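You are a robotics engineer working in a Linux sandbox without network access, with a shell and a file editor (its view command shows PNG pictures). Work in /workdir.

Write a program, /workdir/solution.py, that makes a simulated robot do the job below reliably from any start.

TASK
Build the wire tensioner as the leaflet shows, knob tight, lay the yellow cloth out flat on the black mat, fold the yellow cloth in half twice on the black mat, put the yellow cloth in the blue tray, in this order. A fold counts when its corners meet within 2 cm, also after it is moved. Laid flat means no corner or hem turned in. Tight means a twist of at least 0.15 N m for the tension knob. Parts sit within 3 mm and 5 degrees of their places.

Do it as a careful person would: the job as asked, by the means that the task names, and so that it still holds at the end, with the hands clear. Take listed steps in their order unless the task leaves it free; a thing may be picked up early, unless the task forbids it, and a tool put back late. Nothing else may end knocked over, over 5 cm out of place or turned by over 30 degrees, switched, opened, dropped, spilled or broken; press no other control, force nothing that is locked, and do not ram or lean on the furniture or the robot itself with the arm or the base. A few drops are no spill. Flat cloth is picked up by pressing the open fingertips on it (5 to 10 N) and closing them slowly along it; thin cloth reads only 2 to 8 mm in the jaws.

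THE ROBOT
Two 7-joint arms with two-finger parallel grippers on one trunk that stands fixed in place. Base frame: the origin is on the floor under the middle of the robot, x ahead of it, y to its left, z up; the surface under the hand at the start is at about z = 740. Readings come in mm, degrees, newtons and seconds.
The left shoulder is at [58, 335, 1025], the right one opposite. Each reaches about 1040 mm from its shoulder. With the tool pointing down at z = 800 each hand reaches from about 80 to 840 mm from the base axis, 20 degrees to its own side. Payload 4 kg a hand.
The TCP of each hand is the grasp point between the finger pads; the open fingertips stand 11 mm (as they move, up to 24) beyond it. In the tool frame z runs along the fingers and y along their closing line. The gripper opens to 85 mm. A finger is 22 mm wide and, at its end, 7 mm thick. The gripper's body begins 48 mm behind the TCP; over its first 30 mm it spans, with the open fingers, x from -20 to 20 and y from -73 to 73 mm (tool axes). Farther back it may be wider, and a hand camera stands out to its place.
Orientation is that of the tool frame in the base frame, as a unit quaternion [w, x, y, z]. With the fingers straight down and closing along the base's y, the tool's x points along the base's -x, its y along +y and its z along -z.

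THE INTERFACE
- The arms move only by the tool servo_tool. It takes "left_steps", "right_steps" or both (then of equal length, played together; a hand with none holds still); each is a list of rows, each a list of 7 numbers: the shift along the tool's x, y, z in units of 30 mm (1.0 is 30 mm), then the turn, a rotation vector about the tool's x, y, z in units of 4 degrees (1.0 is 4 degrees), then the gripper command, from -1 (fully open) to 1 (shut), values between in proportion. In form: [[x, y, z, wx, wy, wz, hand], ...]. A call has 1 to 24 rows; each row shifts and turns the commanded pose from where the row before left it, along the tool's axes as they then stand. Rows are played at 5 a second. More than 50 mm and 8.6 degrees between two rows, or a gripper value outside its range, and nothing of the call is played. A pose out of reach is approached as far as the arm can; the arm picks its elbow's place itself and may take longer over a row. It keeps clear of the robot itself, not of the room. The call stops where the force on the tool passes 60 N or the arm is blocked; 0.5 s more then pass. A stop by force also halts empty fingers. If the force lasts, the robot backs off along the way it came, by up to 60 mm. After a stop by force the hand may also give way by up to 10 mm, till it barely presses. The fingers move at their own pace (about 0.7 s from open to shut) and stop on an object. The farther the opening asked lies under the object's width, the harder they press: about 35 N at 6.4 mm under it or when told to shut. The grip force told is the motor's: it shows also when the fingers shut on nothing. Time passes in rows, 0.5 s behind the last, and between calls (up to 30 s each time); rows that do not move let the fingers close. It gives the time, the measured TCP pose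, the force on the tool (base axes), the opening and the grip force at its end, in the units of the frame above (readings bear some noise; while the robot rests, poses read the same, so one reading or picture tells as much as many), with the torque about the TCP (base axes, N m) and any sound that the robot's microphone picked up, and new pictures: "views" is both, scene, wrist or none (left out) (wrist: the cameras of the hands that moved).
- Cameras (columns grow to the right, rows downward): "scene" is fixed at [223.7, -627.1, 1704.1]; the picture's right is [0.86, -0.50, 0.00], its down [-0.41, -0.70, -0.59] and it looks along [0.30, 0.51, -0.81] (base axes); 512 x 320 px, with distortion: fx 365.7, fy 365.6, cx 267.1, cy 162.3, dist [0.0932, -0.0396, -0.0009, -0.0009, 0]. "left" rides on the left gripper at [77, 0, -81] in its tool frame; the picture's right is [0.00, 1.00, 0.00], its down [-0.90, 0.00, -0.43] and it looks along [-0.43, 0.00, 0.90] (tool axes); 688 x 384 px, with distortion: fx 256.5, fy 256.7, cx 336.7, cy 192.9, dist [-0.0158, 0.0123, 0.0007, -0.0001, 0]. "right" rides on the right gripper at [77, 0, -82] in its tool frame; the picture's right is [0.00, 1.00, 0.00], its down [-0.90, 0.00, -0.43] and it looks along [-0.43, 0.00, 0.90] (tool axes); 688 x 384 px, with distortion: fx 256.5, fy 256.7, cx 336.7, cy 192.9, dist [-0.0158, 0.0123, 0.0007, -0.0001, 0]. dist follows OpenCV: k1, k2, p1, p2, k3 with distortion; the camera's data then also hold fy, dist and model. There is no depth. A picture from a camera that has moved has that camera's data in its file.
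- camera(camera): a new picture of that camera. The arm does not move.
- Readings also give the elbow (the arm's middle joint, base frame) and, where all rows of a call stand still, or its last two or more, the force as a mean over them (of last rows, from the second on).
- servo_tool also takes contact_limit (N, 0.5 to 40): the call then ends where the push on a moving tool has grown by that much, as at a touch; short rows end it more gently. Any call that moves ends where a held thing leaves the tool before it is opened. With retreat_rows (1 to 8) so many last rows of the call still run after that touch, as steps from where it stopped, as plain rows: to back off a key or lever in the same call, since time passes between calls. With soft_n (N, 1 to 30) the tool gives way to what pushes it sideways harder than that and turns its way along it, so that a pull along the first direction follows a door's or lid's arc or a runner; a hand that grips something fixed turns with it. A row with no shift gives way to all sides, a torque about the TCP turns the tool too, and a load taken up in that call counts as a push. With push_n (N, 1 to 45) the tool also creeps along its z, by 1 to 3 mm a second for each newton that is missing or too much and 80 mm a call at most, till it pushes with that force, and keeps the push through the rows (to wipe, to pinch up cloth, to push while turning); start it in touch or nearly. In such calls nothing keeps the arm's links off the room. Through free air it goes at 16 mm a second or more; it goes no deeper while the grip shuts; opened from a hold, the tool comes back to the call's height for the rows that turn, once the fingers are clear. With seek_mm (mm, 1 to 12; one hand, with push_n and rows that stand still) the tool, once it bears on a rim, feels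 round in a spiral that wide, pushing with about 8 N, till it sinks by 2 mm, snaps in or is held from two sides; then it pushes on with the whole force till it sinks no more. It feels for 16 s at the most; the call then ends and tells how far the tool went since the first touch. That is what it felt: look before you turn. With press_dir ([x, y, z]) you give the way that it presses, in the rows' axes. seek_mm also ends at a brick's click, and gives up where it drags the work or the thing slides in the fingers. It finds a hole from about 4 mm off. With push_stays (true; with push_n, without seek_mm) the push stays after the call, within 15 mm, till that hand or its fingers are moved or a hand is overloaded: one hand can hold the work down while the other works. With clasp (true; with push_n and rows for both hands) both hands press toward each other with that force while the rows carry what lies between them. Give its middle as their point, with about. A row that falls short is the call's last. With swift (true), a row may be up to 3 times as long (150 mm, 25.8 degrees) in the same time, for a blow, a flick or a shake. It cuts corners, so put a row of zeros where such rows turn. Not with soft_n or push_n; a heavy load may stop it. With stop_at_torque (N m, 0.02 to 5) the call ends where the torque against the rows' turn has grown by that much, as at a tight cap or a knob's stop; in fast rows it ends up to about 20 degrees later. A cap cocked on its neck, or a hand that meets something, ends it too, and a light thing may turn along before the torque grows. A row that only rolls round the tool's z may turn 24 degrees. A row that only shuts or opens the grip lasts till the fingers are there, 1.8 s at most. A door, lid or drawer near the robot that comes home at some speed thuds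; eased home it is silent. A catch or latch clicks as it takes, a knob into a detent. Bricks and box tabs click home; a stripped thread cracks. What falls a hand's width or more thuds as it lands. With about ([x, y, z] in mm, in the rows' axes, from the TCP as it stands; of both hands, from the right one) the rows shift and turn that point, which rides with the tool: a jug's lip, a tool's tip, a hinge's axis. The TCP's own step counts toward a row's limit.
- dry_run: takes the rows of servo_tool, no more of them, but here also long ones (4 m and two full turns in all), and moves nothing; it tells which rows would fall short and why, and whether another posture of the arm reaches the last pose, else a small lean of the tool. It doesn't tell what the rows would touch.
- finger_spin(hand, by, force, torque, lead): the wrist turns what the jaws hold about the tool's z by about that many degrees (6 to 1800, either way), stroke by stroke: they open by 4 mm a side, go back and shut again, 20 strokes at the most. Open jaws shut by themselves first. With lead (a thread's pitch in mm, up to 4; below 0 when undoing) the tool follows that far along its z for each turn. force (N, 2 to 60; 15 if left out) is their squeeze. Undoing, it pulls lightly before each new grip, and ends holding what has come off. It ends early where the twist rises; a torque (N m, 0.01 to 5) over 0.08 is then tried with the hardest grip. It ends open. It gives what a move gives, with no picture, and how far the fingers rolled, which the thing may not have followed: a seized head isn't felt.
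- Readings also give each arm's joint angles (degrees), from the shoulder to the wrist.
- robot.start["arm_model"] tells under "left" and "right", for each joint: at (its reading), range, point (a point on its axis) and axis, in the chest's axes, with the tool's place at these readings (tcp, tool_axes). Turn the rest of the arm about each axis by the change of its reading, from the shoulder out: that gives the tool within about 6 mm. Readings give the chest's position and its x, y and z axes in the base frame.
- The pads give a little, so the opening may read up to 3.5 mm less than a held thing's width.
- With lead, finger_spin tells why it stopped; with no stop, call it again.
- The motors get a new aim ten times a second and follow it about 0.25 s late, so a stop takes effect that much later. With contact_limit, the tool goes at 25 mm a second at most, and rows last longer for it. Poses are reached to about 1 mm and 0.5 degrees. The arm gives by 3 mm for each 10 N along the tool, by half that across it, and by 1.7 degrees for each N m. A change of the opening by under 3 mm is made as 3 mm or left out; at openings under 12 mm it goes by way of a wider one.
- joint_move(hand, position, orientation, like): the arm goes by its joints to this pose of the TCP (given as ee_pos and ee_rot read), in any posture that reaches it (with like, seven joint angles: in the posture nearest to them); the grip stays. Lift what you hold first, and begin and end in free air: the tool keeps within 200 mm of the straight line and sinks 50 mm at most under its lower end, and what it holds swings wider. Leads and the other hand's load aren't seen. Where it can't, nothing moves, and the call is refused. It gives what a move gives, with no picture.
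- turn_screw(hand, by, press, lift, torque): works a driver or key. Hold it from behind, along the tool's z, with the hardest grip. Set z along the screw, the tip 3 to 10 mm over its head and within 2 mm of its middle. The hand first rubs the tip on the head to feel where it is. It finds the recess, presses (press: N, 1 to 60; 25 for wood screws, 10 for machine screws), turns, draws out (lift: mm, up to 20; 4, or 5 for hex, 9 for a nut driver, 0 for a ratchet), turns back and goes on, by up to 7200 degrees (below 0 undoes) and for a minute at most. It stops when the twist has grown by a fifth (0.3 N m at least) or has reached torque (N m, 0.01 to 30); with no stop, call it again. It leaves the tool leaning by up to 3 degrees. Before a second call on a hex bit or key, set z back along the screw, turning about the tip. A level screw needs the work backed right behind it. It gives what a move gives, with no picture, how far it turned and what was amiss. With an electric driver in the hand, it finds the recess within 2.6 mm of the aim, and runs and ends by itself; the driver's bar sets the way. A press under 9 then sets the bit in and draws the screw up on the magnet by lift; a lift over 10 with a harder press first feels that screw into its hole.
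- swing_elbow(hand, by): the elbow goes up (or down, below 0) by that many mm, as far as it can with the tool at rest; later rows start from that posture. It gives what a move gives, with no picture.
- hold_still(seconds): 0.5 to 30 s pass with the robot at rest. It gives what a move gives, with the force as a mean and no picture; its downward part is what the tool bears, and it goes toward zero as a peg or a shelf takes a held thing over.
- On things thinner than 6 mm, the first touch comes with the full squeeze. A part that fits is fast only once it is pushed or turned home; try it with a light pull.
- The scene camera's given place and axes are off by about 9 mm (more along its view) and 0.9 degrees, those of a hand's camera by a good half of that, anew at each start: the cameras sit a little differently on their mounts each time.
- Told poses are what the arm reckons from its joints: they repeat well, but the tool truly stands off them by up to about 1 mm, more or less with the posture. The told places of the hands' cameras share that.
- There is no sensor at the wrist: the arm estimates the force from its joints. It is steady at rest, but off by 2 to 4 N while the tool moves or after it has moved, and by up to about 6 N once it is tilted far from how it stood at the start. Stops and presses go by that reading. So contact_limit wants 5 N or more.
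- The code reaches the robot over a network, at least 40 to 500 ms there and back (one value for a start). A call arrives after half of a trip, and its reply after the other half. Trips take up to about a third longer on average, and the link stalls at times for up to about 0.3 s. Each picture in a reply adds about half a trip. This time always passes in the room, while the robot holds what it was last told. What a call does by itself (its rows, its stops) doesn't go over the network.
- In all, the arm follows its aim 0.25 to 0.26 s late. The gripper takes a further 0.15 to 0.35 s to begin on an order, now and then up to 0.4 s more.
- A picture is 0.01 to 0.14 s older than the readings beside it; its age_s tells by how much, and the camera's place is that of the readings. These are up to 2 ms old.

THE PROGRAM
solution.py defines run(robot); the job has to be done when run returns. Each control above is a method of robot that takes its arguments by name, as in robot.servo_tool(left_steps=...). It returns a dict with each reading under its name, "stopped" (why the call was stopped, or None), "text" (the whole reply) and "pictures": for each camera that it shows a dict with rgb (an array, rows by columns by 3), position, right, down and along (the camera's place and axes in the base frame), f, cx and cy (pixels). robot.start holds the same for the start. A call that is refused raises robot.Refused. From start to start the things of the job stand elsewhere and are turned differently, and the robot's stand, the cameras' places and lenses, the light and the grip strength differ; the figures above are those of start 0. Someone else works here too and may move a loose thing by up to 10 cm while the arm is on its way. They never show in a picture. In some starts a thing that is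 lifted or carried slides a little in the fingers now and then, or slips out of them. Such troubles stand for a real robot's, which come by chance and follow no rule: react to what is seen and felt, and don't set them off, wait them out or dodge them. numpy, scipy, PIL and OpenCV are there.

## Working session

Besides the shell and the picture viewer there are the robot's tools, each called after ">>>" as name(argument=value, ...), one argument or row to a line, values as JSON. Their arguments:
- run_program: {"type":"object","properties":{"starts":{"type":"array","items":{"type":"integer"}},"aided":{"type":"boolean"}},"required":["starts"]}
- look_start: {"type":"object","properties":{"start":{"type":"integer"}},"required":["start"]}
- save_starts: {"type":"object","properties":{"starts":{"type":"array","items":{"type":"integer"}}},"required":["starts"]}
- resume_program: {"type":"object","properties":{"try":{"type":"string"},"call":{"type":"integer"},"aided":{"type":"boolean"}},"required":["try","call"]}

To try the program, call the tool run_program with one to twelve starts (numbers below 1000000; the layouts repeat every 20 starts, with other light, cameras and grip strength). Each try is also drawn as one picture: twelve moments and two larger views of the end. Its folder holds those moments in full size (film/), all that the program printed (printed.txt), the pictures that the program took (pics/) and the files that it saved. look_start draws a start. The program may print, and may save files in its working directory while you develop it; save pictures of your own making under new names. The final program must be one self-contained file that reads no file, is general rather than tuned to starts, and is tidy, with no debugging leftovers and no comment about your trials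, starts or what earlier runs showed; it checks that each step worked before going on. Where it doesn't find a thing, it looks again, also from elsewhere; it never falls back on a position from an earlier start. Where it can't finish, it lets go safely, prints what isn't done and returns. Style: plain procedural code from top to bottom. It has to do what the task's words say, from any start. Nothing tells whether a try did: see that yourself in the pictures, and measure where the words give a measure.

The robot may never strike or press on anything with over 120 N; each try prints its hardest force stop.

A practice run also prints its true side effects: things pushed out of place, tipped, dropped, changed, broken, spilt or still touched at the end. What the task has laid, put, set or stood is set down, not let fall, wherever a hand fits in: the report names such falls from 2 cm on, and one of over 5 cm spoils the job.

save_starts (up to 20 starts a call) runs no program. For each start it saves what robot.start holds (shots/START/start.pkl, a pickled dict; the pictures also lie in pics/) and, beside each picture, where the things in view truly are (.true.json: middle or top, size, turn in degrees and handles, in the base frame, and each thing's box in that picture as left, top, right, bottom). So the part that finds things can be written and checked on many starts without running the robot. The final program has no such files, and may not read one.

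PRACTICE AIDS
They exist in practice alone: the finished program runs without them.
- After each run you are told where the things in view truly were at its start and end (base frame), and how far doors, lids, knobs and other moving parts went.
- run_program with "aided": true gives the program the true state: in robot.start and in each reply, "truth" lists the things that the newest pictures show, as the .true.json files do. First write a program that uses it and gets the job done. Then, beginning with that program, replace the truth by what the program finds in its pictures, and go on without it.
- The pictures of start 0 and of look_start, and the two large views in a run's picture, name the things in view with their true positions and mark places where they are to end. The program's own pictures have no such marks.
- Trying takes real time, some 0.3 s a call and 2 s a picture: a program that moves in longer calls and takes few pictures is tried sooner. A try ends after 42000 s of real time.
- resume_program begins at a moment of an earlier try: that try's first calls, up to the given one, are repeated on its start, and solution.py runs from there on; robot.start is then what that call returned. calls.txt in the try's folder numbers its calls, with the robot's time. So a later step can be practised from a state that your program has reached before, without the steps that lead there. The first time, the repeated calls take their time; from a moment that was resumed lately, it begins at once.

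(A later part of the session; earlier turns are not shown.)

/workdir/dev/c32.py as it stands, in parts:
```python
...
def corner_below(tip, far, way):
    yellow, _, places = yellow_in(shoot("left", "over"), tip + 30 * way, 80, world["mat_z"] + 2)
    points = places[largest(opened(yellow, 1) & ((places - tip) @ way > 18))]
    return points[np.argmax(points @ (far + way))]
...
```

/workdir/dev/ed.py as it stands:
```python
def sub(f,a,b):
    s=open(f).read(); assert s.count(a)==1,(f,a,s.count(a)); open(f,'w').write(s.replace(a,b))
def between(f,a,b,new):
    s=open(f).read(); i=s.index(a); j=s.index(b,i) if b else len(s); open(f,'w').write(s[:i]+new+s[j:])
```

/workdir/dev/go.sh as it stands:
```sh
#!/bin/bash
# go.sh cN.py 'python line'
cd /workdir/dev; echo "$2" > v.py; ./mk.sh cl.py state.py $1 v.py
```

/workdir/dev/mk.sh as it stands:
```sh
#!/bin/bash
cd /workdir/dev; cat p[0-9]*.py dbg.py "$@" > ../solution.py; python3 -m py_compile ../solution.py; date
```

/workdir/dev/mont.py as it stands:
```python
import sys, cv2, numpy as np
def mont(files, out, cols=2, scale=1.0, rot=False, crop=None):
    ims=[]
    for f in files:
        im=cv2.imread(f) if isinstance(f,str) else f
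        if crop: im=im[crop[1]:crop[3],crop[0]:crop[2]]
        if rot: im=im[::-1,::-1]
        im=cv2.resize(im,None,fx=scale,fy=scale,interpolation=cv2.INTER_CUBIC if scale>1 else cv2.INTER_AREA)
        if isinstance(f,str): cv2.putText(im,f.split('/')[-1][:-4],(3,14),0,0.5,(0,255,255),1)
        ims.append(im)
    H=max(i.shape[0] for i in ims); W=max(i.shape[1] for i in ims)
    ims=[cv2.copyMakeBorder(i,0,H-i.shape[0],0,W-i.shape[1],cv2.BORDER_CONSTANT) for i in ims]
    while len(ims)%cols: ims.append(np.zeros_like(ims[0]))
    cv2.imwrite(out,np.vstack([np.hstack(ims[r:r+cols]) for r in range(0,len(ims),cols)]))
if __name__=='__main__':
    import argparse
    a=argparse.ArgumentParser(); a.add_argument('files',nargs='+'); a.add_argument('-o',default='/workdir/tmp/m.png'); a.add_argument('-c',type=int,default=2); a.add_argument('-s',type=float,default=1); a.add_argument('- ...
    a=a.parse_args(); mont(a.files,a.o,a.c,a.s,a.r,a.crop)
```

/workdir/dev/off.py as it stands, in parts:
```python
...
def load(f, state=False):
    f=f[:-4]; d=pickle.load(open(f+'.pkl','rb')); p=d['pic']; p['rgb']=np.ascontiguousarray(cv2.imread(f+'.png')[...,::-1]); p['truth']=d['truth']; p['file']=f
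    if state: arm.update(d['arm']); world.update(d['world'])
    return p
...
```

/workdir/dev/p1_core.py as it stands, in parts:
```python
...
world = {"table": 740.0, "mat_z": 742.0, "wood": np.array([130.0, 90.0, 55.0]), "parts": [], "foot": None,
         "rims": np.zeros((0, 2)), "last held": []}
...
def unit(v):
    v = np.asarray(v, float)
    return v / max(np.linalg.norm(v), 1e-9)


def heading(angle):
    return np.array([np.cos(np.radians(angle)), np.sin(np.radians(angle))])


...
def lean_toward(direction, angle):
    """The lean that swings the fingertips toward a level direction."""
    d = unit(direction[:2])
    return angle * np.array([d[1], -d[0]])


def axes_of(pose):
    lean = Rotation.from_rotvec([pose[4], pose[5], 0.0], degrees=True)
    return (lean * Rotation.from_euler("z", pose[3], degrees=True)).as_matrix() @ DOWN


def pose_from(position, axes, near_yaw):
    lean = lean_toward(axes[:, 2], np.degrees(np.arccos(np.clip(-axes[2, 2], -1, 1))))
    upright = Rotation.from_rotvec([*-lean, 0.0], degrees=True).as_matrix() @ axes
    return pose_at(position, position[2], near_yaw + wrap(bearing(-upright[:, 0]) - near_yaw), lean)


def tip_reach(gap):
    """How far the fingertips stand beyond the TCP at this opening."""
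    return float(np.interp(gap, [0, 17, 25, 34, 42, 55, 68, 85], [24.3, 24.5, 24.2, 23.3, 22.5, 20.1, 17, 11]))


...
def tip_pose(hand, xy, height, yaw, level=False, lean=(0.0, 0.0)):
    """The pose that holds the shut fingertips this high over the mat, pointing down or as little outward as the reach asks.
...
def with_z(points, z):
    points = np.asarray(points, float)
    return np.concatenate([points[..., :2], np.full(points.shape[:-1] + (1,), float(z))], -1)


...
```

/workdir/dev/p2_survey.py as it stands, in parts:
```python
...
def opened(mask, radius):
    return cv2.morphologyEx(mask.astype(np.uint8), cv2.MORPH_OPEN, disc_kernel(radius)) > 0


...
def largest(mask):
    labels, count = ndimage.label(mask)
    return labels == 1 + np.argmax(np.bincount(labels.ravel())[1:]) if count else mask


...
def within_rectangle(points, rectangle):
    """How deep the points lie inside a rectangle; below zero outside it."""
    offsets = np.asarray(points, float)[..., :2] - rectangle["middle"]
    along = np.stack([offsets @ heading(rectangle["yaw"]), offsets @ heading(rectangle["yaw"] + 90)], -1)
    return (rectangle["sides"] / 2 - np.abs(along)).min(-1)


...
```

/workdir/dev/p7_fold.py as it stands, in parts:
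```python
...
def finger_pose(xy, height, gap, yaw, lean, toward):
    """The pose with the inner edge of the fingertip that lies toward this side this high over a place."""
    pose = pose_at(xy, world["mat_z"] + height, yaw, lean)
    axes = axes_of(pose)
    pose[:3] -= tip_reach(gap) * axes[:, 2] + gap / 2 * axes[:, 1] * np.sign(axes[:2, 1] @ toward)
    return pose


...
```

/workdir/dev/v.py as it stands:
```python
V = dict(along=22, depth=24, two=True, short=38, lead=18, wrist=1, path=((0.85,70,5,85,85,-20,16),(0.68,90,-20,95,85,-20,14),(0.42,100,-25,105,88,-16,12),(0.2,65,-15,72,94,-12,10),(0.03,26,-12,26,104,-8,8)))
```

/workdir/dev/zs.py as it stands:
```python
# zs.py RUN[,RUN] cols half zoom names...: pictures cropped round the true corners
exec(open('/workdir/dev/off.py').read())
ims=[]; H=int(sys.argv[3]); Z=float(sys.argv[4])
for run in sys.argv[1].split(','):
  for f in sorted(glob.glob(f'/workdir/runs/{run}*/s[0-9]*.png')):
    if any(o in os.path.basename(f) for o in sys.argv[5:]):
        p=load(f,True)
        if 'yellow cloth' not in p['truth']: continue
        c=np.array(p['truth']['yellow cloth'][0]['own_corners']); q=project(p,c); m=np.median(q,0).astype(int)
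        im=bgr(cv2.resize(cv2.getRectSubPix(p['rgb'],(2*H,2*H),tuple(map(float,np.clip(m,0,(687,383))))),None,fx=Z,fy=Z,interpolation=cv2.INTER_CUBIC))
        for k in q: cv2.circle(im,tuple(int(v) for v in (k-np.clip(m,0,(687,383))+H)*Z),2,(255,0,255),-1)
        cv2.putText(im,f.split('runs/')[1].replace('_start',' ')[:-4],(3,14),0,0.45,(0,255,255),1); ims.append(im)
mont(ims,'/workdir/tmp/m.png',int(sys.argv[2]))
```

View /workdir/tmp/m.png

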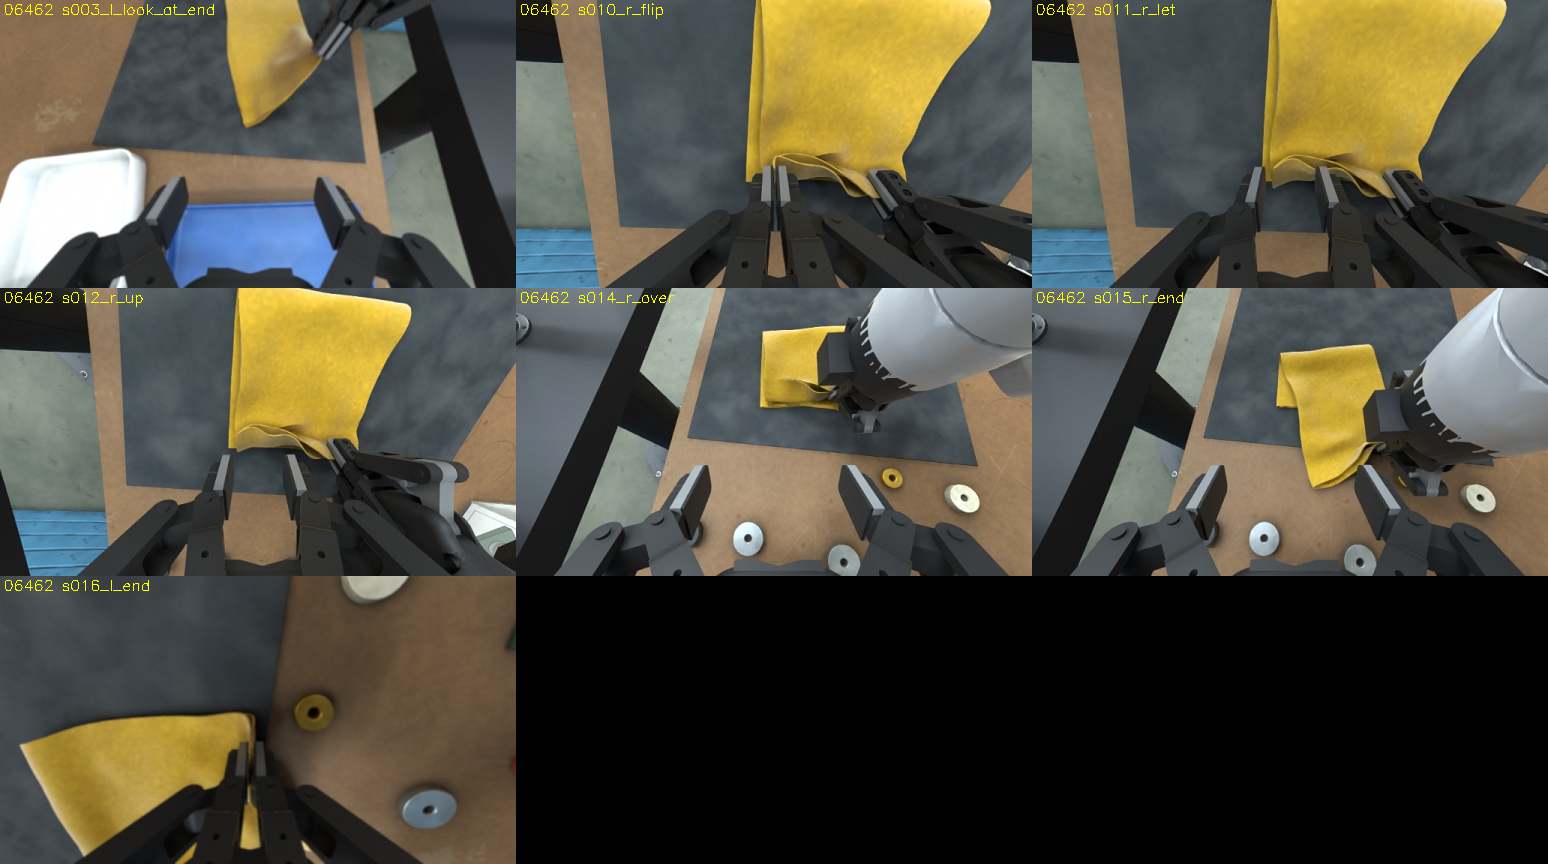

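```bash
cd /workdir/dev; python3 - <<'EOF'
exec(open('/workdir/dev/ed.py').read())
sub('c32.py','points = places[largest(opened(yellow, 1) & ((places - tip) @ way > 18))]','points = places[largest(opened(yellow, 1) & ((places - tip) @ way > 15) & (within_rectangle(places, world["mat"]) > 0))]')
EOF
./go.sh c32.py 'V = dict(along=22, depth=24, two=False, short=38, wrist=1, path=((0.85,65,0,0),(0.68,80,-30,15),(0.42,100,-30,35),(0.2,70,-15,45),(0.05,28,-12,45),(0.04,22,-12,0)))'
```

```text
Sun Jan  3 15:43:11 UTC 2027
```

>>> resume_program(
  try="048_start62",
  call=100,
  aided=true,
)

```text
start 62: the program ran to its end; ended at 304 s after 51 calls; force stops 0; side effects: none; picture: runs/065_start62/film.png
truly, at the start (base frame, mm): tensioner foot middle [730.0, -352.0, 791.0], turned -84.0 degrees; pressure disc middle [565.0, -306.0, 744.0], turned -170.0 degrees; felt pad middle [549.0, -450.0, 745.0], turned -151.0 degrees; felt pad middle [720.0, -216.0, 745.0], turned -149.0 degrees; pressure disc middle [447.0, -293.0, 744.0], turned -89.0 degrees; buffer sleeve middle [615.0, -361.0, 751.0], turned -172.0 degrees; thrust collar middle [632.0, -200.0, 744.0], turned -26.0 degrees; tension knob middle [371.0, -294.0, 748.0], turned -21.0 degrees; yellow cloth middle [722.0, 377.0, 760.0], its own corners [[750.0, 453.0, 781.0], [636.0, 443.0, 745.0], [669.0, 293.0, 776.0], [785.0, 308.0, 745.0]], 25% lying open; black mat top [545.0, 50.0, 742.0], turned -90.0 degrees; tray top [473.0, 447.0, 744.0], turned -84.0 degrees; blue tray middle [473.0, 447.0, 752.0], turned -84.0 degrees
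truly, at the end (base frame, mm): tensioner foot middle [730.0, -352.0, 791.0], turned -84.0 degrees; pressure disc middle [565.0, -306.0, 744.0], turned -170.0 degrees; felt pad middle [549.0, -450.0, 745.0], turned -151.0 degrees; felt pad middle [720.0, -216.0, 745.0], turned -149.0 degrees; pressure disc middle [447.0, -293.0, 744.0], turned -89.0 degrees; buffer sleeve middle [615.0, -361.0, 751.0], turned -172.0 degrees; thrust collar middle [632.0, -200.0, 744.0], turned -26.0 degrees; tension knob middle [371.0, -294.0, 748.0], turned -21.0 degrees; yellow cloth middle [512.0, -27.0, 749.0], its own corners [[589.0, -112.0, 745.0], [585.0, -104.0, 743.0], [581.0, -100.0, 759.0], [580.0, -106.0, 749.0]], 26% lying open; black mat top [545.0, 50.0, 742.0], turned -90.0 degrees; tray top [473.0, 447.0, 744.0], turned -84.0 degrees; blue tray middle [473.0, 447.0, 752.0], turned -84.0 degrees
```

```bash
cd /workdir/dev; cat ../runs/065_start62/log.txt | cut -c1-200 | tail -n +7; python3 zs.py 065_start62 4 130 1.4 flip r_over r_end. open off at_mat
```

```text
[259|70|s5] shut [593, -94, 743] [[4, 8, 2], [-36, -313, 23], [-37, -314, 21]] tip [[28, -16, 14], [28, -17, 12]] max 326 open 0.46 top 852.0 gap [3.6, 1.9]
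[270|115|s6] flip [586, -100, 743] [[3, 8, 2], [7, -272, 84], [6, -273, 86]] tip [[28, 2, 21], [27, 1, 23]] max 293 open 0.45 top 835.0 gap [3.1, 85.2]
[272|124|s7] flip [586, -100, 743] [[3, 8, 2], [-10, -210, 100], [-11, -209, 104]] tip [[27, 12, 16], [26, 13, 20]] max 241 open 0.4 top 852.0 gap [3.1, 85.2]
[274|133|s8] flip [586, -100, 743] [[3, 8, 2], [-28, -132, 119], [-29, -132, 122]] tip [[28, 11, 17], [27, 11, 20]] max 187 open 0.32 top 870.0 gap [3.1, 85.2]
[276|141|s9] flip [586, -100, 743] [[3, 8, 2], [-39, -72, 91], [-40, -72, 93]] tip [[27, 6, 21], [26, 6, 23]] max 129 open 0.28 top 842.0 gap [3.1, 85.2]
[278|151|s10] flip [586, -101, 743] [[3, 8, 2], [-38, -29, 49], [-40, -30, 51]] tip [[28, 6, 21], [26, 4, 23]] max 76 open 0.26 top 803.0 gap [3.1, 85.2]
[280|162|s11] flip [586, -101, 743] [[3, 8, 2], [6, -27, 44], [5, -27, 47]] tip [[27, 6, 20], [26, 5, 23]] max 57 open 0.26 top 797.0 gap [3.1, 85.2]
[281|169|s13] over [586, -101, 743] [[3, 8, 2], [6, -27, 44], [5, -27, 47]] tip [[27, 5, 20], [26, 5, 23]] max 57 open 0.26 top 797.0 gap [3.1, 85.2]
[281|169|s13] end [ 589.2 -107.4]
[284|179|s14] end [586, -102, 743] [[2, 9, 1], [-2, -26, 30], [-4, -28, 32]] tip [[28, 6, 21], [26, 4, 23]] max 49 open 0.26 top 781.0 gap [3.1, 85.2]
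[286|189|s16] open [585, -104, 743] [[3, 8, 2], [-5, 1, 6], [-4, -4, 16]] tip [[24, 17, 1], [26, 11, 11]] max 20 open 0.26 top 778.0 gap [39.6, 85.2]
[288|192|s17] off [585, -104, 743] [[3, 8, 2], [-5, 1, 6], [-4, -4, 16]] tip [[24, -8, -57], [26, -14, -47]] max 20 open 0.26 top 778.0 gap [39.6, 85.2]
[294|197|s19] FOLD2 [585, -104, 743] [[3, 8, 2], [-5, 1, 6], [-4, -4, 16]] tip [[2, 327, -253], [3, 321, -243]] max 20 open 0.26 top 778.0 gap [85.2, 85.2]
[300|201|s19] [-27.   50.3 -61.8 140.6 -36.  -31.3 127.7]
[304|203|s19] [-41.4   5.3 -25.8  99.2   2.3  76.1 105.2] [ 379.  -431.4 1058.8  -90.     0.2   -0. ]
```

View /workdir/tmp/m.png

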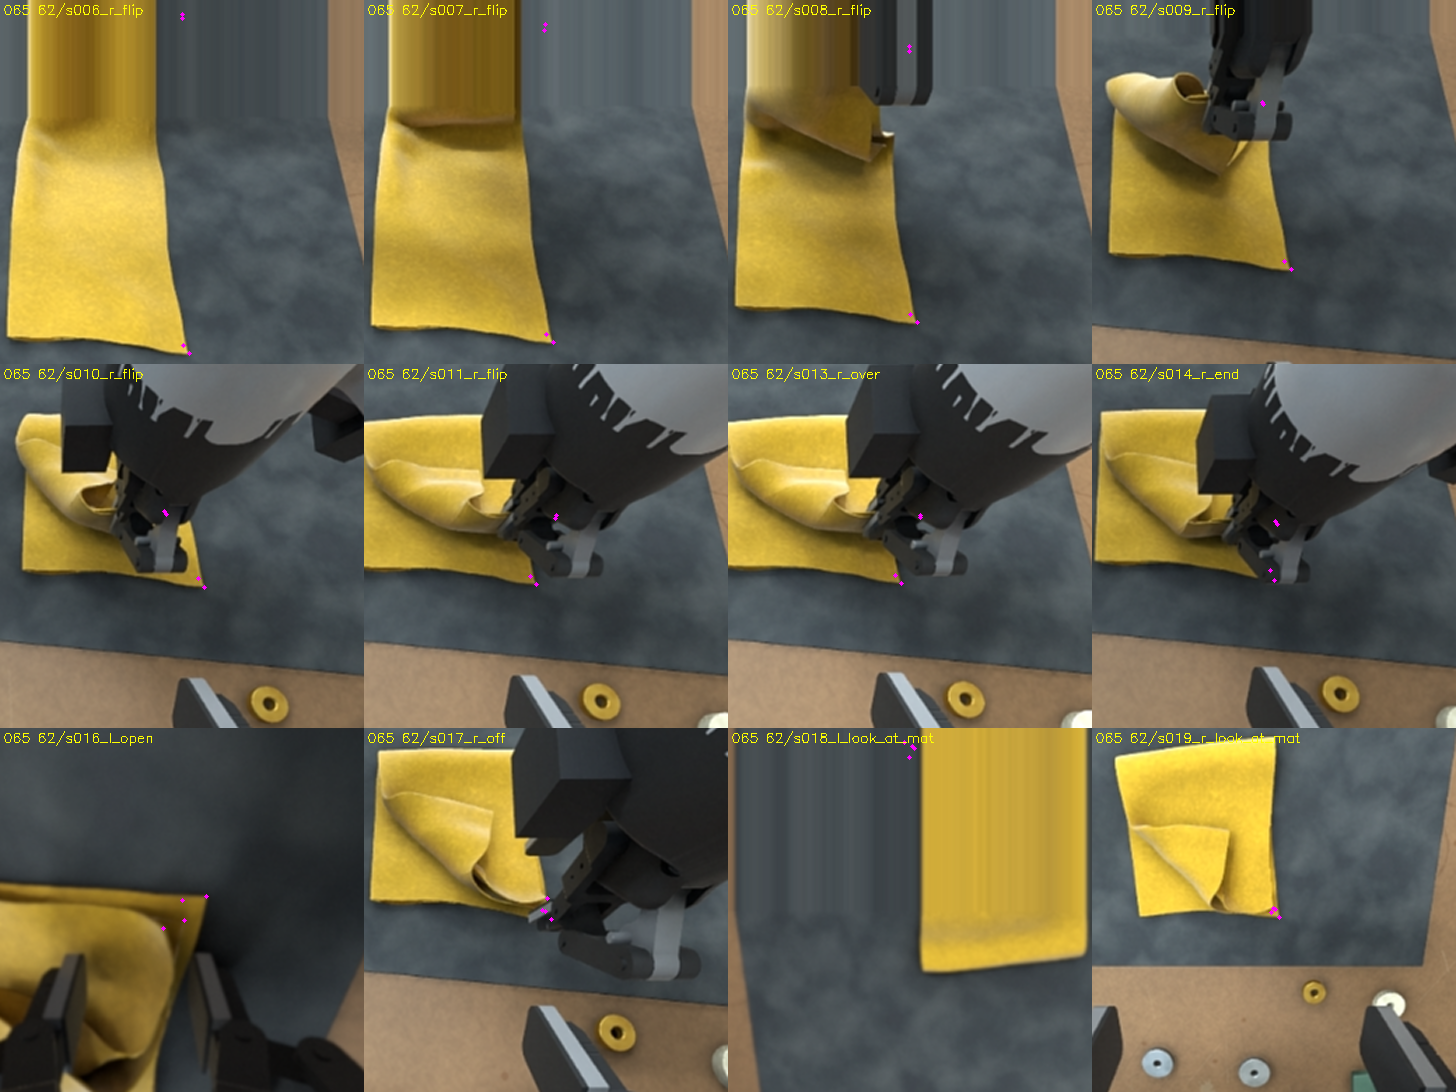

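```bash
cd /workdir/dev; ./go.sh c32.py 'V = dict(along=22, depth=24, two=True, short=36, lead=16, path=((0.85,65,25,85,85,-20,16),(0.68,88,15,95,85,-20,14),(0.42,100,5,105,88,-20,12),(0.2,65,0,72,94,-20,10),(0.04,26,0,26,104,-18,8)))'
```

```text
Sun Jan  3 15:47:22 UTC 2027
```

>>> resume_program(
  try="048_start62",
  call=100,
  aided=true,
)

```text
start 62: the program ran to its end; ended at 292 s after 47 calls; force stops 0; side effects: none; picture: runs/066_start62/film.png
truly, at the start (base frame, mm): tensioner foot middle [730.0, -352.0, 791.0], turned -84.0 degrees; pressure disc middle [565.0, -306.0, 744.0], turned -170.0 degrees; felt pad middle [549.0, -450.0, 745.0], turned -151.0 degrees; felt pad middle [720.0, -216.0, 745.0], turned -149.0 degrees; pressure disc middle [447.0, -293.0, 744.0], turned -89.0 degrees; buffer sleeve middle [615.0, -361.0, 751.0], turned -172.0 degrees; thrust collar middle [632.0, -200.0, 744.0], turned -26.0 degrees; tension knob middle [371.0, -294.0, 748.0], turned -21.0 degrees; yellow cloth middle [722.0, 377.0, 760.0], its own corners [[750.0, 453.0, 781.0], [636.0, 443.0, 745.0], [669.0, 293.0, 776.0], [785.0, 308.0, 745.0]], 25% lying open; black mat top [545.0, 50.0, 742.0], turned -90.0 degrees; tray top [473.0, 447.0, 744.0], turned -84.0 degrees; blue tray middle [473.0, 447.0, 752.0], turned -84.0 degrees
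truly, at the end (base frame, mm): tensioner foot middle [730.0, -352.0, 791.0], turned -84.0 degrees; pressure disc middle [565.0, -306.0, 744.0], turned -170.0 degrees; felt pad middle [549.0, -450.0, 745.0], turned -151.0 degrees; felt pad middle [720.0, -216.0, 745.0], turned -149.0 degrees; pressure disc middle [447.0, -293.0, 744.0], turned -89.0 degrees; buffer sleeve middle [615.0, -361.0, 751.0], turned -172.0 degrees; thrust collar middle [632.0, -200.0, 744.0], turned -26.0 degrees; tension knob middle [371.0, -294.0, 748.0], turned -21.0 degrees; yellow cloth middle [513.0, -35.0, 747.0], its own corners [[588.0, -115.0, 745.0], [585.0, -106.0, 743.0], [587.0, -103.0, 757.0], [592.0, -106.0, 745.0]], 28% lying open; black mat top [545.0, 50.0, 742.0], turned -90.0 degrees; tray top [473.0, 447.0, 744.0], turned -84.0 degrees; white tub middle [720.0, 377.0, 760.0], turned -79.0 degrees; blue tray middle [473.0, 447.0, 752.0], turned -84.0 degrees
```

```bash
cd /workdir/dev; cat ../runs/066_start62/log.txt | cut -c1-200 | tail -n +7; python3 zs.py 066_start62 4 130 1.4 s010 let r_over l_over r_end. open off r_look_at_mat
```

```text
[259|94|s5] shut [589, -96, 743] [[4, 8, 2], [-22, -316, 20], [-34, -323, 10]] tip [[36, -17, 10], [24, -24, 0]] max 334 open 0.47 top 850.0 gap [2.9, 1.9]
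[262|109|s6] flip [583, -102, 743] [[3, 8, 1], [19, -284, 83], [10, -295, 77]] tip [[36, -8, 18], [27, -20, 12]] max 313 open 0.44 top 837.0 gap [2.4, 1.9]
[262|109|s6] [ 33.8  39.7 -22.   98.3  29.   20.3  22.9] [536.7 180.4 830.3 185.9 -24.6  -2.5]
[264|122|s7] flip [583, -102, 743] [[3, 8, 1], [18, -228, 108], [9, -242, 104]] tip [[36, -5, 19], [27, -19, 15]] max 271 open 0.37 top 860.0 gap [2.4, 1.9]
[264|122|s7] [ 23.4  37.7 -28.6 102.2  27.1  21.9  29.7] [541.3 124.7 855.1 186.  -14.7  -1.6]
[266|132|s8] flip [583, -102, 743] [[3, 8, 1], [18, -147, 119], [9, -161, 118]] tip [[36, -1, 20], [27, -15, 19]] max 206 open 0.32 top 871.0 gap [2.4, 1.9]
[266|132|s8] [  7.   35.4 -37.7 108.   24.3  23.3  39.9] [549.8  43.6 866.6 185.9  -5.   -0.7]
[268|142|s9] flip [583, -102, 743] [[2, 9, 1], [18, -79, 83], [10, -94, 84]] tip [[36, 2, 19], [27, -13, 20]] max 132 open 0.28 top 835.0 gap [2.4, 1.9]
[268|142|s9] [ -3.3  38.1 -40.  113.5  25.3  20.   46.4] [557.5 -23.9 831.  186.   -0.1   0.2]
[270|153|s10] flip [585, -103, 743] [[2, 9, 2], [15, -29, 44], [6, -47, 45]] tip [[36, 5, 19], [27, -13, 20]] max 71 open 0.26 top 795.0 gap [2.4, 1.9]
[270|153|s10] [ -6.4  42.1 -35.9 117.   29.1  15.8  49.3] [560.7 -71.9 792.1 186.   -0.1   0.2]
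[272|161|s11] let [585, -103, 743] [[2, 9, 1], [15, -30, 45], [7, -47, 46]] tip [[35, 4, 20], [27, -13, 21]] max 72 open 0.26 top 796.0 gap [2.4, 35.3]
[273|168|s12] up [585, -103, 743] [[2, 9, 1], [15, -30, 44], [7, -47, 46]] tip [[36, 4, 19], [27, -13, 21]] max 72 open 0.26 top 796.0 gap [2.4, 35.3]
[278|196|s14] over [585, -103, 743] [[2, 9, 1], [15, -30, 44], [7, -47, 46]] tip [[35, 4, 19], [27, -13, 21]] max 72 open 0.26 top 796.0 gap [2.4, 84.7]
[278|196|s14] end [ 587.4 -110.7]
[280|205|s15] end [585, -105, 743] [[3, 9, 1], [0, -14, 27], [-6, -40, 34]] tip [[31, 16, 17], [25, -10, 24]] max 60 open 0.27 top 780.0 gap [2.4, 84.7]
[282|214|s17] open [585, -106, 743] [[2, 9, 2], [7, 1, 2], [2, -3, 14]] tip [[39, 13, -2], [34, 10, 10]] max 17 open 0.28 top 766.0 gap [40.3, 84.7]
[285|217|s18] off [585, -106, 743] [[2, 9, 2], [7, 1, 2], [2, -3, 14]] tip [[38, -13, -61], [33, -16, -49]] max 17 open 0.28 top 766.0 gap [40.3, 84.7]
[292|223|s20] FOLD2 [585, -106, 743] [[2, 9, 2], [7, 1, 2], [2, -3, 14]] tip [[16, 328, -256], [12, 324, -244]] max 17 open 0.28 top 766.0 gap [84.7, 84.7]
```

View /workdir/tmp/m.png

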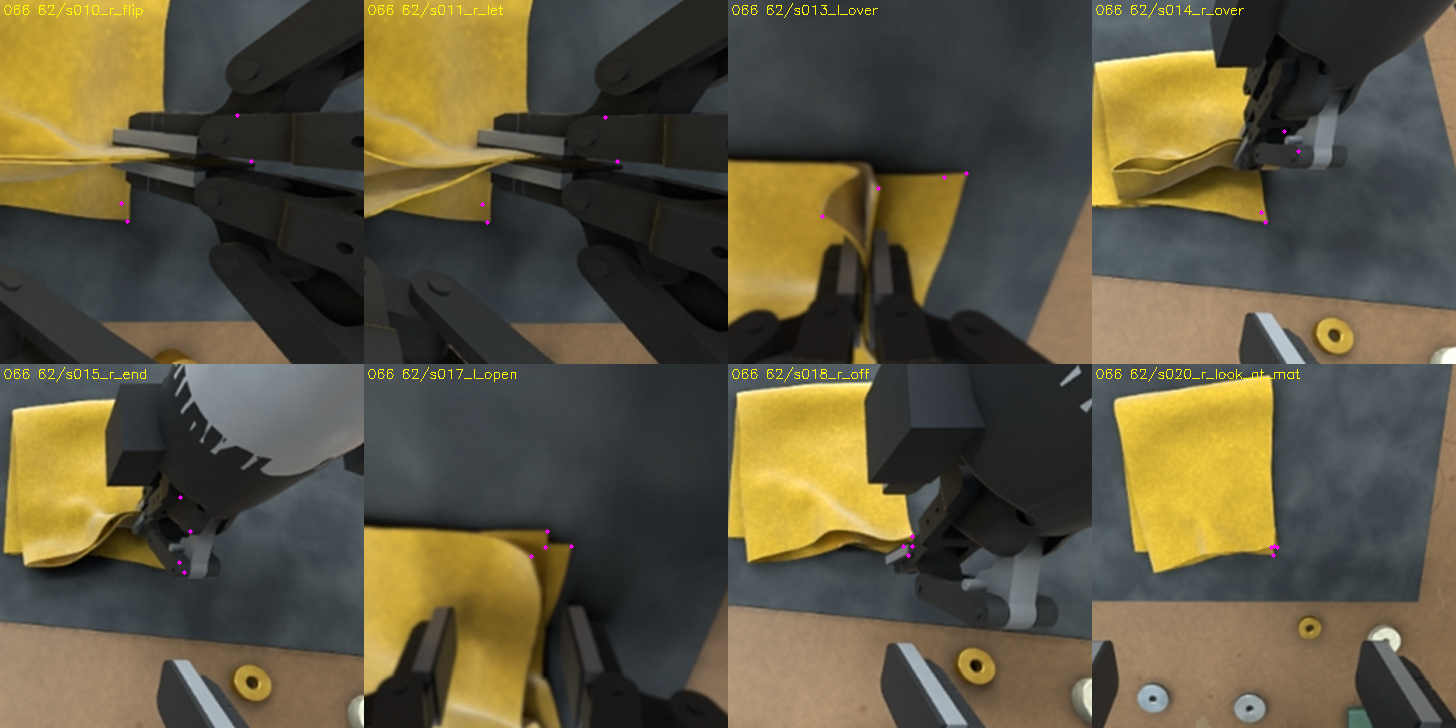

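```bash
cd /workdir/dev
sed -n 60,156p p2_survey.py; grep -n "def foot_obstacles" -A22 p4_tensioner.py p3_parts.py p2_survey.py| cut -d- -f3-; grep -n "def room_for_hand" -A22 p*.py | cut -d- -f3-; grep -n "def over_stud" -A5 p*.py; cat off.py
```

```text
        full = region.sum() * 4 / mat["sides"].prod()
        if full > 0.88 and 370 < mat["sides"].min() and mat["sides"].max() < 500 and mat["middle"][0] > 330:
            return mat
    return None


def matching_spots(pictures, mount):
    """Pixels at which two pictures show the same spot of the mat's mottling."""
    views = []
    for picture in pictures:
        arm[picture["hand"]]["mount"] = mount
        rgb, valid, origin = top_view(picture, world["mat"]["middle"], 200, world["mat_z"])
        grey = np.log(rgb.mean(-1) + 8)
        views.append((blur(grey, 1.5) - blur(grey, 6), valid))
    matches, size, reach = [], 24, 18
    for i, j in zip(*np.triu_indices(len(pictures), 1)):
        spots = []
        for row in range(size + reach, 400 - size - reach, 22):
            for column in range(size + reach, 400 - size - reach, 22):
                near = np.s_[row - size:row + size + 1, column - size:column + size + 1]
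                wide = np.s_[row - size - reach:row + size + reach + 1, column - size - reach:column + size + reach + 1]
                if not (views[i][1][near].all() and views[j][1][near].all()) or views[i][0][near].std() > 0.08:
                    continue
                fit = cv2.matchTemplate(views[j][0][wide], views[i][0][near], cv2.TM_CCOEFF_NORMED)
                a, b = np.unravel_index(fit.argmax(), fit.shape)
                if fit[a, b] > 0.7 and 0 < min(a, b) and max(a, b) < 2 * reach:
                    shift = np.array([a + vertex(fit[a - 1:a + 2, b]), b + vertex(fit[a, b - 1:b + 2])]) - reach
                    spots.append([origin + (row, column), origin + (row, column) + shift])
        if spots:
            spots = with_z(spots, world["mat_z"])
            matches.append((i, j, project(pictures[i], spots[:, 0]), project(pictures[j], spots[:, 1])))
    return matches


def vertex(three):
    """Where the parabola through three evenly spaced values peaks, from the middle one."""
    bend = three[0] - 2 * three[1] + three[2]
    return 0.5 * (three[0] - three[2]) / bend if bend < 0 else 0.0


def fit_mount(pictures):
    """The camera's shift and turn on its mount that make all the pictures of the mat agree; and how well they do."""
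    mount, spread = np.zeros(6), np.inf
    for _ in range(2):
        matches = matching_spots(pictures, mount)
        if sum(len(match[2]) for match in matches) < 30:
            return np.zeros(6), np.inf

        def errors(guess):
            apart = [on_level(pictures[i], a, world["mat_z"], guess) - on_level(pictures[j], b, world["mat_z"], guess)
                     for i, j, a, b in matches]
            return np.concatenate([np.vstack(apart)[:, :2].ravel(), guess * [0.05, 0.05, 0.05, 0.5, 0.5, 0.5]])

        fit = least_squares(errors, mount, loss="soft_l1", f_scale=0.5)
        mount, spread = fit.x, float(np.median(np.abs(fit.fun)))
    return mount, spread


def look_for_mat(hand):
    """Look down from high up, from one place after another, till the whole mat is seen."""
    pictures = []
    for x, y in ((520, -90), (520, 130), (400, -160), (620, 60)):
        go(hand, viewing_pose((x, y), 1200, 90 * SIDE[hand], 15), step=48, within=15)
        pictures.append(shoot(hand))
        world["mat"] = find_mat(pictures) if len(pictures) > 1 else None
        if world["mat"]:
            return pictures
    raise Trouble("the black mat was not found")


def calibrate(hand):
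    """Find how the hand's camera sits on its mount, from several views of the bare mat."""
    pictures = []
    for shift in (20, 60):
        for x, height, yaw in ((-85, 165, 90), (85, 165, 90), (0, 95, 90), (0, 95, 15), (0, 165, 105), (0, 130, 195)):
            go(hand, pose_at(world["mat"]["middle"] + (x, shift), world["table"] + height, yaw * SIDE[hand]))
            pictures.append(shoot(hand))
        arm[hand]["mount"], spread = fit_mount(pictures)
        log("mount", hand, arm[hand]["mount"].round(2).tolist(), spread)
        if spread < 0.6:
            return
    raise Trouble("the %s hand's camera could not be checked against the mat" % hand)


def survey():
    """Find the mat and its height, and calibrate both hand cameras on it."""
    for hand in HANDS:
        reset_posture(hand)
    pictures = look_for_mat("left")
    world["mat_z"] = feel_surface("left", world["mat"]["middle"]) + 0.3
    world["table"] = world["mat_z"] - 2
    arm["left"]["grip"] = -1.0
    calibrate("left")
    world["mat"] = find_mat(pictures) or world["mat"]
    park("left")
    calibrate("right")
    log("mat", world["mat"], world["mat_z"])
p4_tensioner.py:62:def foot_obstacles():
    """The foot's plate, and its stud and the two places where its eyelet may stand."""
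    middle, along = world["foot"]["middle"], heading(world["foot"]["yaw"])
    return [(plate_points(), 2)], [([middle], 8), ([middle + 42 * along, middle - 42 * along], 0)]


def picking_yaw(part, gap):
    """The yaw that leaves the most room round the hand at this part; of equally good ones, one that needs little turning."""
    low, tall = foot_obstacles()
    low += [([other["top"]], other["radius"]) for other in world["parts"] if distance(other["top"], part["top"]) > 15]
    tall.append((world["leaflet"], -25))
    target = stacking_yaw()
    return max(wrist_yaws("right", part["top"], 0.0, 10.0),
               key=lambda yaw: min(room_for_hand(part["top"], yaw, gap, low, tall), 18) - 0.02 * abs(yaw - target))


def stacking_yaw():
    """A yaw that keeps the fingers off the foot's eyelet and the camera off the leaflet."""
    foot = world["foot"]
    options = [(yaw, off) for off in (-25, 0, 25) for yaw in wrist_yaws("right", foot["middle"], foot["yaw"] + off)]
    return max(options, key=lambda o: min(room_for_hand(foot["middle"], o[0], 55, [], [(world["leaflet"], -25)]), 25)
               - 0.05 * abs(o[0] + 80) - 0.15 * abs(o[1]))[0]

p4_tensioner.py:40:def room_for_hand(xy, yaw, gap, low_things, tall_things):
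    """The least distance from the fingers to low things, and from the hand's body and camera to tall ones."""
    room = 40.0
    shapes = [(low_things, (0, 0), (11, gap / 2 + 9)), (tall_things, (0, 0), (22, gap / 2 + 38)),
              (tall_things, (0, 0), (42, 42)), (tall_things, (-65, 0), (35, 25))]
    for things, middle, half_sides in shapes:
        for points, radius in things:
            if len(points):
                offsets = np.atleast_2d(points)[:, :2] - xy[:2]
                local = np.column_stack([offsets @ heading(yaw), offsets @ heading(yaw + 90)]) - middle
                beyond = np.abs(local) - half_sides
                outside = np.linalg.norm(np.maximum(beyond, 0), axis=1) + np.minimum(beyond.max(1), 0)
                room = min(room, outside.min() - radius)
    return room


def plate_points():
    foot = world["foot"]
    along, across = heading(foot["yaw"]), heading(foot["yaw"] + 90)
    return [foot["middle"] + a * along + b * across for a in np.linspace(-50, 50, 7) for b in np.linspace(-40, 40, 6)]


def foot_obstacles():
p4_tensioner.py:5:def over_stud():
p4_tensioner.py-6-    """The TCP height at which a held part clears the stud."""
p4_tensioner.py-7-    return world["table"] + STUD_HEIGHT + 42
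p4_tensioner.py-8-
p4_tensioner.py-9-
p4_tensioner.py-10-def remember(picture, centre, half):
# offline helpers: exec(open('/workdir/dev/off.py').read())
import glob, pickle, os, sys, time
sys.path.insert(0,'/workdir/dev')
for _f in sorted(glob.glob('/workdir/dev/p[0-9]*.py')): exec(compile(open(_f).read(),_f,'exec'))
from mont import mont
np.set_printoptions(precision=2, suppress=True, linewidth=200)
def log(*a): print(*a)
def load(f, state=False):
    f=f[:-4]; d=pickle.load(open(f+'.pkl','rb')); p=d['pic']; p['rgb']=np.ascontiguousarray(cv2.imread(f+'.png')[...,::-1]); p['truth']=d['truth']; p['file']=f
    if state: arm.update(d['arm']); world.update(d['world'])
    return p
def pics(run, pat, state=False): return [load(f,state) for f in sorted(glob.glob(f'/workdir/runs/{run}/s[0-9]*{pat}*.png'))]
def bgr(a): return np.ascontiguousarray(np.clip(a,0,255).astype(np.uint8)[...,::-1])
import json
def start_pic(i,h='right'):
    s=pickle.load(open(f'/workdir/shots/{i}/start.pkl','rb')); p=dict(s['pictures'][h]); p.update(hand=h,gap=85.,file=f'shots/{i}')
    T={}
    for x in json.load(open(f'/workdir/shots/{i}/pics/000_{h}.true.json'))['things']: T.setdefault(x['name'],[]).append(x)
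    p['truth']=T; return p
def calib(r):
    for h in HANDS: arm[h]['mount']=np.zeros(6)
    world['mat']=find_mat(pics(r,'wide'))
    for h in HANDS: arm[h]['mount']=fit_mount(pics(r,h[0]+'_cal')+pics(r,h[0]+'_wide'))[0]
def fused(P, z=742.5, half=290, scale=1.0):
    c=world['mat']['middle']; out=0; tot=0
    for p in P:
        rgb,v,o=top_view(p,c,half,z,scale); g=o+scale*np.moveaxis(np.indices(v.shape),0,-1)
        w=v*np.exp(-np.linalg.norm(g-p['position'][:2],axis=-1)/3).astype(np.float64); out=out+rgb*w[...,None]; tot=tot+w
    im=bgr(out/(tot[...,None]+1e-300))
    T=[p['truth']['yellow cloth'][0] for p in P if 'yellow cloth' in p['truth']]
    if T:
        for i,k in enumerate(T[-1]['own_corners']):
            q=((np.array(k[:2])-o)/scale)[::-1].round().astype(int); cv2.circle(im,tuple(map(int,q)),4,(255,0,255),1); cv2.putText(im,str(i),(int(q[0])+5,int(q[1])),0,0.45,(255,255,0),1)
        cv2.putText(im,P[0]['file'].split('runs/')[1][:16]+' %.2f'%T[-1]['lies_open'],(3,14),0,0.5,(0,255,255),1)
    return im,o
```

```bash
cd /workdir/dev; cat > room.py <<'EOF'
exec(open('/workdir/dev/off.py').read())
def things(i):
    T={}
    for f in glob.glob(f'/workdir/shots/{i}/pics/*.true.json'):
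        for x in json.load(open(f))['things']: T[x['name']]=x
    return T
def hand_points(pose,gap):
    P=[]
    for d,w,t in ((0,7,11),(20,10,11),(37,14,11),(52,33,14),(60,38,18),(80,50,20),(105,63,20),(130,40,40),(170,42,42),(230,45,45),(300,50,50)):
        w=w+(gap/2 if d<62 else gap/2*0.6 if d<90 else gap*0.12 if d<110 else 0)
        for a in np.linspace(-1,1,5):
            for b in np.linspace(-1,1,9): P.append([a*t,b*w,tip_reach(gap)-d])
    for a in (30,60,95):
        for b in (-25,0,25):
            for c in (-75,-100): P.append([a,b,c])
    return pose[:3]+np.array(P)@axes_of(pose).T
def clear(pose,gap,stud):
    P=hand_points(pose,gap); r=np.linalg.norm(P[:,:2]-stud,axis=1)-20; z=P[:,2]-845
    return np.where(z>0,np.hypot(np.maximum(r,0),z),r).min()
if __name__=='__main__':
  for i in range(20):
    T=things(i); 
    if 'black mat' not in T or 'tensioner foot' not in T: print(i,'missing',[k for k in ('black mat','tensioner foot','blue tray') if k not in T]); continue
    mat=np.array(T['black mat']['top'][:2]); stud=np.array(T['tensioner foot']['middle'][:2]); tray=T.get('blue tray',{}).get('middle')
    out=[]
    for margin in (90,200):
        right_end=min(max(mat[1]-190,stud[1]+margin),mat[1]+185-340); end=np.array([max(440,mat[0]-140),right_end+170])
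        far=heading(10); inward=heading(100); creased=end-165*inward; free=creased+150*far
        top=creased+45*far+22*inward; corner=with_z(free-12*far+8*inward,745); hem=unit(with_z(top,742+105)-corner)
        row=[]
        for tilt in (40,50):
            fingers=unit([*inward,-np.tan(np.radians(tilt))]); closing=unit(np.cross(hem,fingers)); axes=np.column_stack([np.cross(closing,fingers),closing,fingers])
            row.append(round(min(clear(pose_from(corner+75*hem+12*closing+(d-tip_reach(70))*fingers,axes,-170),70,stud) for d in (-65,-30,0,28))))
            row.append(round(clear(finger_pose(corner[:2]-22*far+24*inward,10,30,-170,lean_toward(inward,90-tilt),-inward),30,stud)))
        row.append(round(clear(tip_pose('right',creased+15*far+20*inward,12,-80,lean=lean_toward(-inward,-18)+lean_toward(far,8)),35,stud)))
        out.append((round(right_end-mat[1]),row))
    print(i,mat,(stud-mat).round(),T['tensioner foot'].get('turn',T['tensioner foot'].get('turned')),tray and tray[:2],out)
EOF
python3 room.py
```

```text
Traceback (most recent call last):
  File "/workdir/dev/room.py", line 24, in <module>
    mat=np.array(T['black mat']['top'][:2]); stud=np.array(T['tensioner foot']['middle'][:2]); tray=T.get('blue tray',{}).get('middle')
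                                                           ~~~~~~~~~~~~~~~~~~~^^^^^^^^^^
KeyError: 'middle'
```

```bash
cd /workdir/dev; python3 - <<'EOF'
import json
for x in json.load(open('/workdir/shots/0/pics/000_scene.true.json'))['things']:
    if x['name'] in('tensioner foot','blue tray','black mat'): print(x)
EOF
```

```text
{'name': 'tensioner foot', 'centre': [398.0, -181.0, 791.0], 'size': [100.0, 80.0, 103.0], 'yaw': -71.0, 'tilt': 0, 'foot_top_z': [740.0, 843.0], 'box': [224, 203, 268, 244]}
{'name': 'black mat', 'top': [545.0, 100.0, 742.0], 'size': [440.0, 420.0], 'yaw': -90.0}
{'name': 'blue tray', 'centre': [470.0, 471.0, 752.0], 'size': [220.0, 240.0, 25.0], 'yaw': -89.0, 'tilt': 0, 'foot_top_z': [740.0, 765.0], 'box': [142, 51, 211, 109]}
```

```bash
cd /workdir/dev; sed -i "s/\['middle'\]/['centre']/; s/get('middle')/get('centre')/; s/T\['tensioner foot'\].get('turn',T\['tensioner foot'\].get('turned'))/T['tensioner foot']['yaw']/" room.py; python3 room.py
```

```text
0 [545. 100.] [-147. -281.] -71.0 [470.0, 471.0] [(-190, [83, 142, 86, 143, 37]), (-155, [89, 147, 95, 149, 63])]
1 [445.  50.] [ -43. -283.] -157.0 [377.0, 417.0] [(-190, [80, 138, 83, 139, 36]), (-155, [86, 143, 92, 146, 62])]
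2 [545.  50.] [ 185. -402.] -84.0 [473.0, 447.0] [(-190, [96, 87, 110, 132, 253]), (-190, [96, 87, 110, 132, 253])]
3 [595.  50.] [-105. -463.] -176.0 [522.0, 398.0] [(-190, [124, 126, 140, 166, 193]), (-190, [124, 126, 140, 166, 193])]
4 [445. 100.] [   4. -251.] -47.0 [351.0, 457.0] [(-161, [32, 91, 36, 93, 23]), (-155, [34, 92, 37, 93, 27])]
5 [445.   0.] [ -29. -389.] -11.0 None [(-190, [99, 145, 116, 161, 121]), (-189, [100, 146, 116, 162, 122])]
6 [545. 100.] [-147. -308.] -16.0 [474.0, 465.0] [(-190, [88, 145, 92, 147, 56]), (-155, [96, 153, 105, 159, 86])]
7 [595.  50.] [-109. -284.] 132.0 [502.0, 408.0] [(-190, [12, 70, 16, 72, 30]), (-155, [22, 77, 34, 85, 60])]
8 [445.  50.] [-146. -320.] 57.0 [369.0, 403.0] [(-190, [187, 245, 191, 246, 126]), (-155, [194, 251, 200, 255, 151])]
9 [445. -50.] [-138. -278.] -114.0 [368.0, 315.0] [(-188, [172, 232, 176, 232, 97]), (-155, [178, 236, 181, 237, 116])]
10 [545. 100.] [ -77. -250.] -10.0 None [(-160, [14, 73, 17, 74, 27]), (-155, [15, 73, 19, 75, 31])]
11 [445.  50.] [ -68. -235.] 1.0 [378.0, 431.0] [(-155, [102, 161, 105, 161, 36]), (-155, [102, 161, 105, 161, 36])]
12 [495.  50.] [ -84. -273.] -16.0 [417.0, 417.0] [(-183, [70, 129, 73, 130, 29]), (-155, [75, 133, 80, 135, 50])]
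13 [445. 100.] [ 106. -376.] 122.0 [371.0, 449.0] [(-190, [24, 42, 48, 81, 129]), (-176, [37, 52, 58, 90, 142])]
14 [595.   0.] [-126. -342.] -137.0 [526.0, 374.0] [(-190, [47, 99, 61, 111, 79]), (-155, [64, 107, 85, 127, 111])]
15 [445.   0.] [-134. -273.] -67.0 [378.0, 378.0] [(-183, [168, 228, 172, 228, 93]), (-155, [173, 231, 176, 232, 109])]
16 [445.   0.] [-155. -242.] -170.0 [358.0, 389.0] [(-155, [189, 248, 192, 248, 111]), (-155, [189, 248, 192, 248, 111])]
17 [445.   0.] [-141. -254.] -117.0 [356.0, 356.0] [(-164, [175, 235, 179, 235, 99]), (-155, [177, 236, 180, 236, 104])]
18 [495. 100.] [-125. -282.] 68.0 [417.0, 484.0] [(-190, [111, 170, 114, 170, 50]), (-155, [117, 175, 122, 176, 80])]
19 [445.   0.] [ -61. -288.] -42.0 [368.0, 369.0] [(-190, [98, 157, 101, 157, 49]), (-155, [104, 162, 110, 165, 76])]
```

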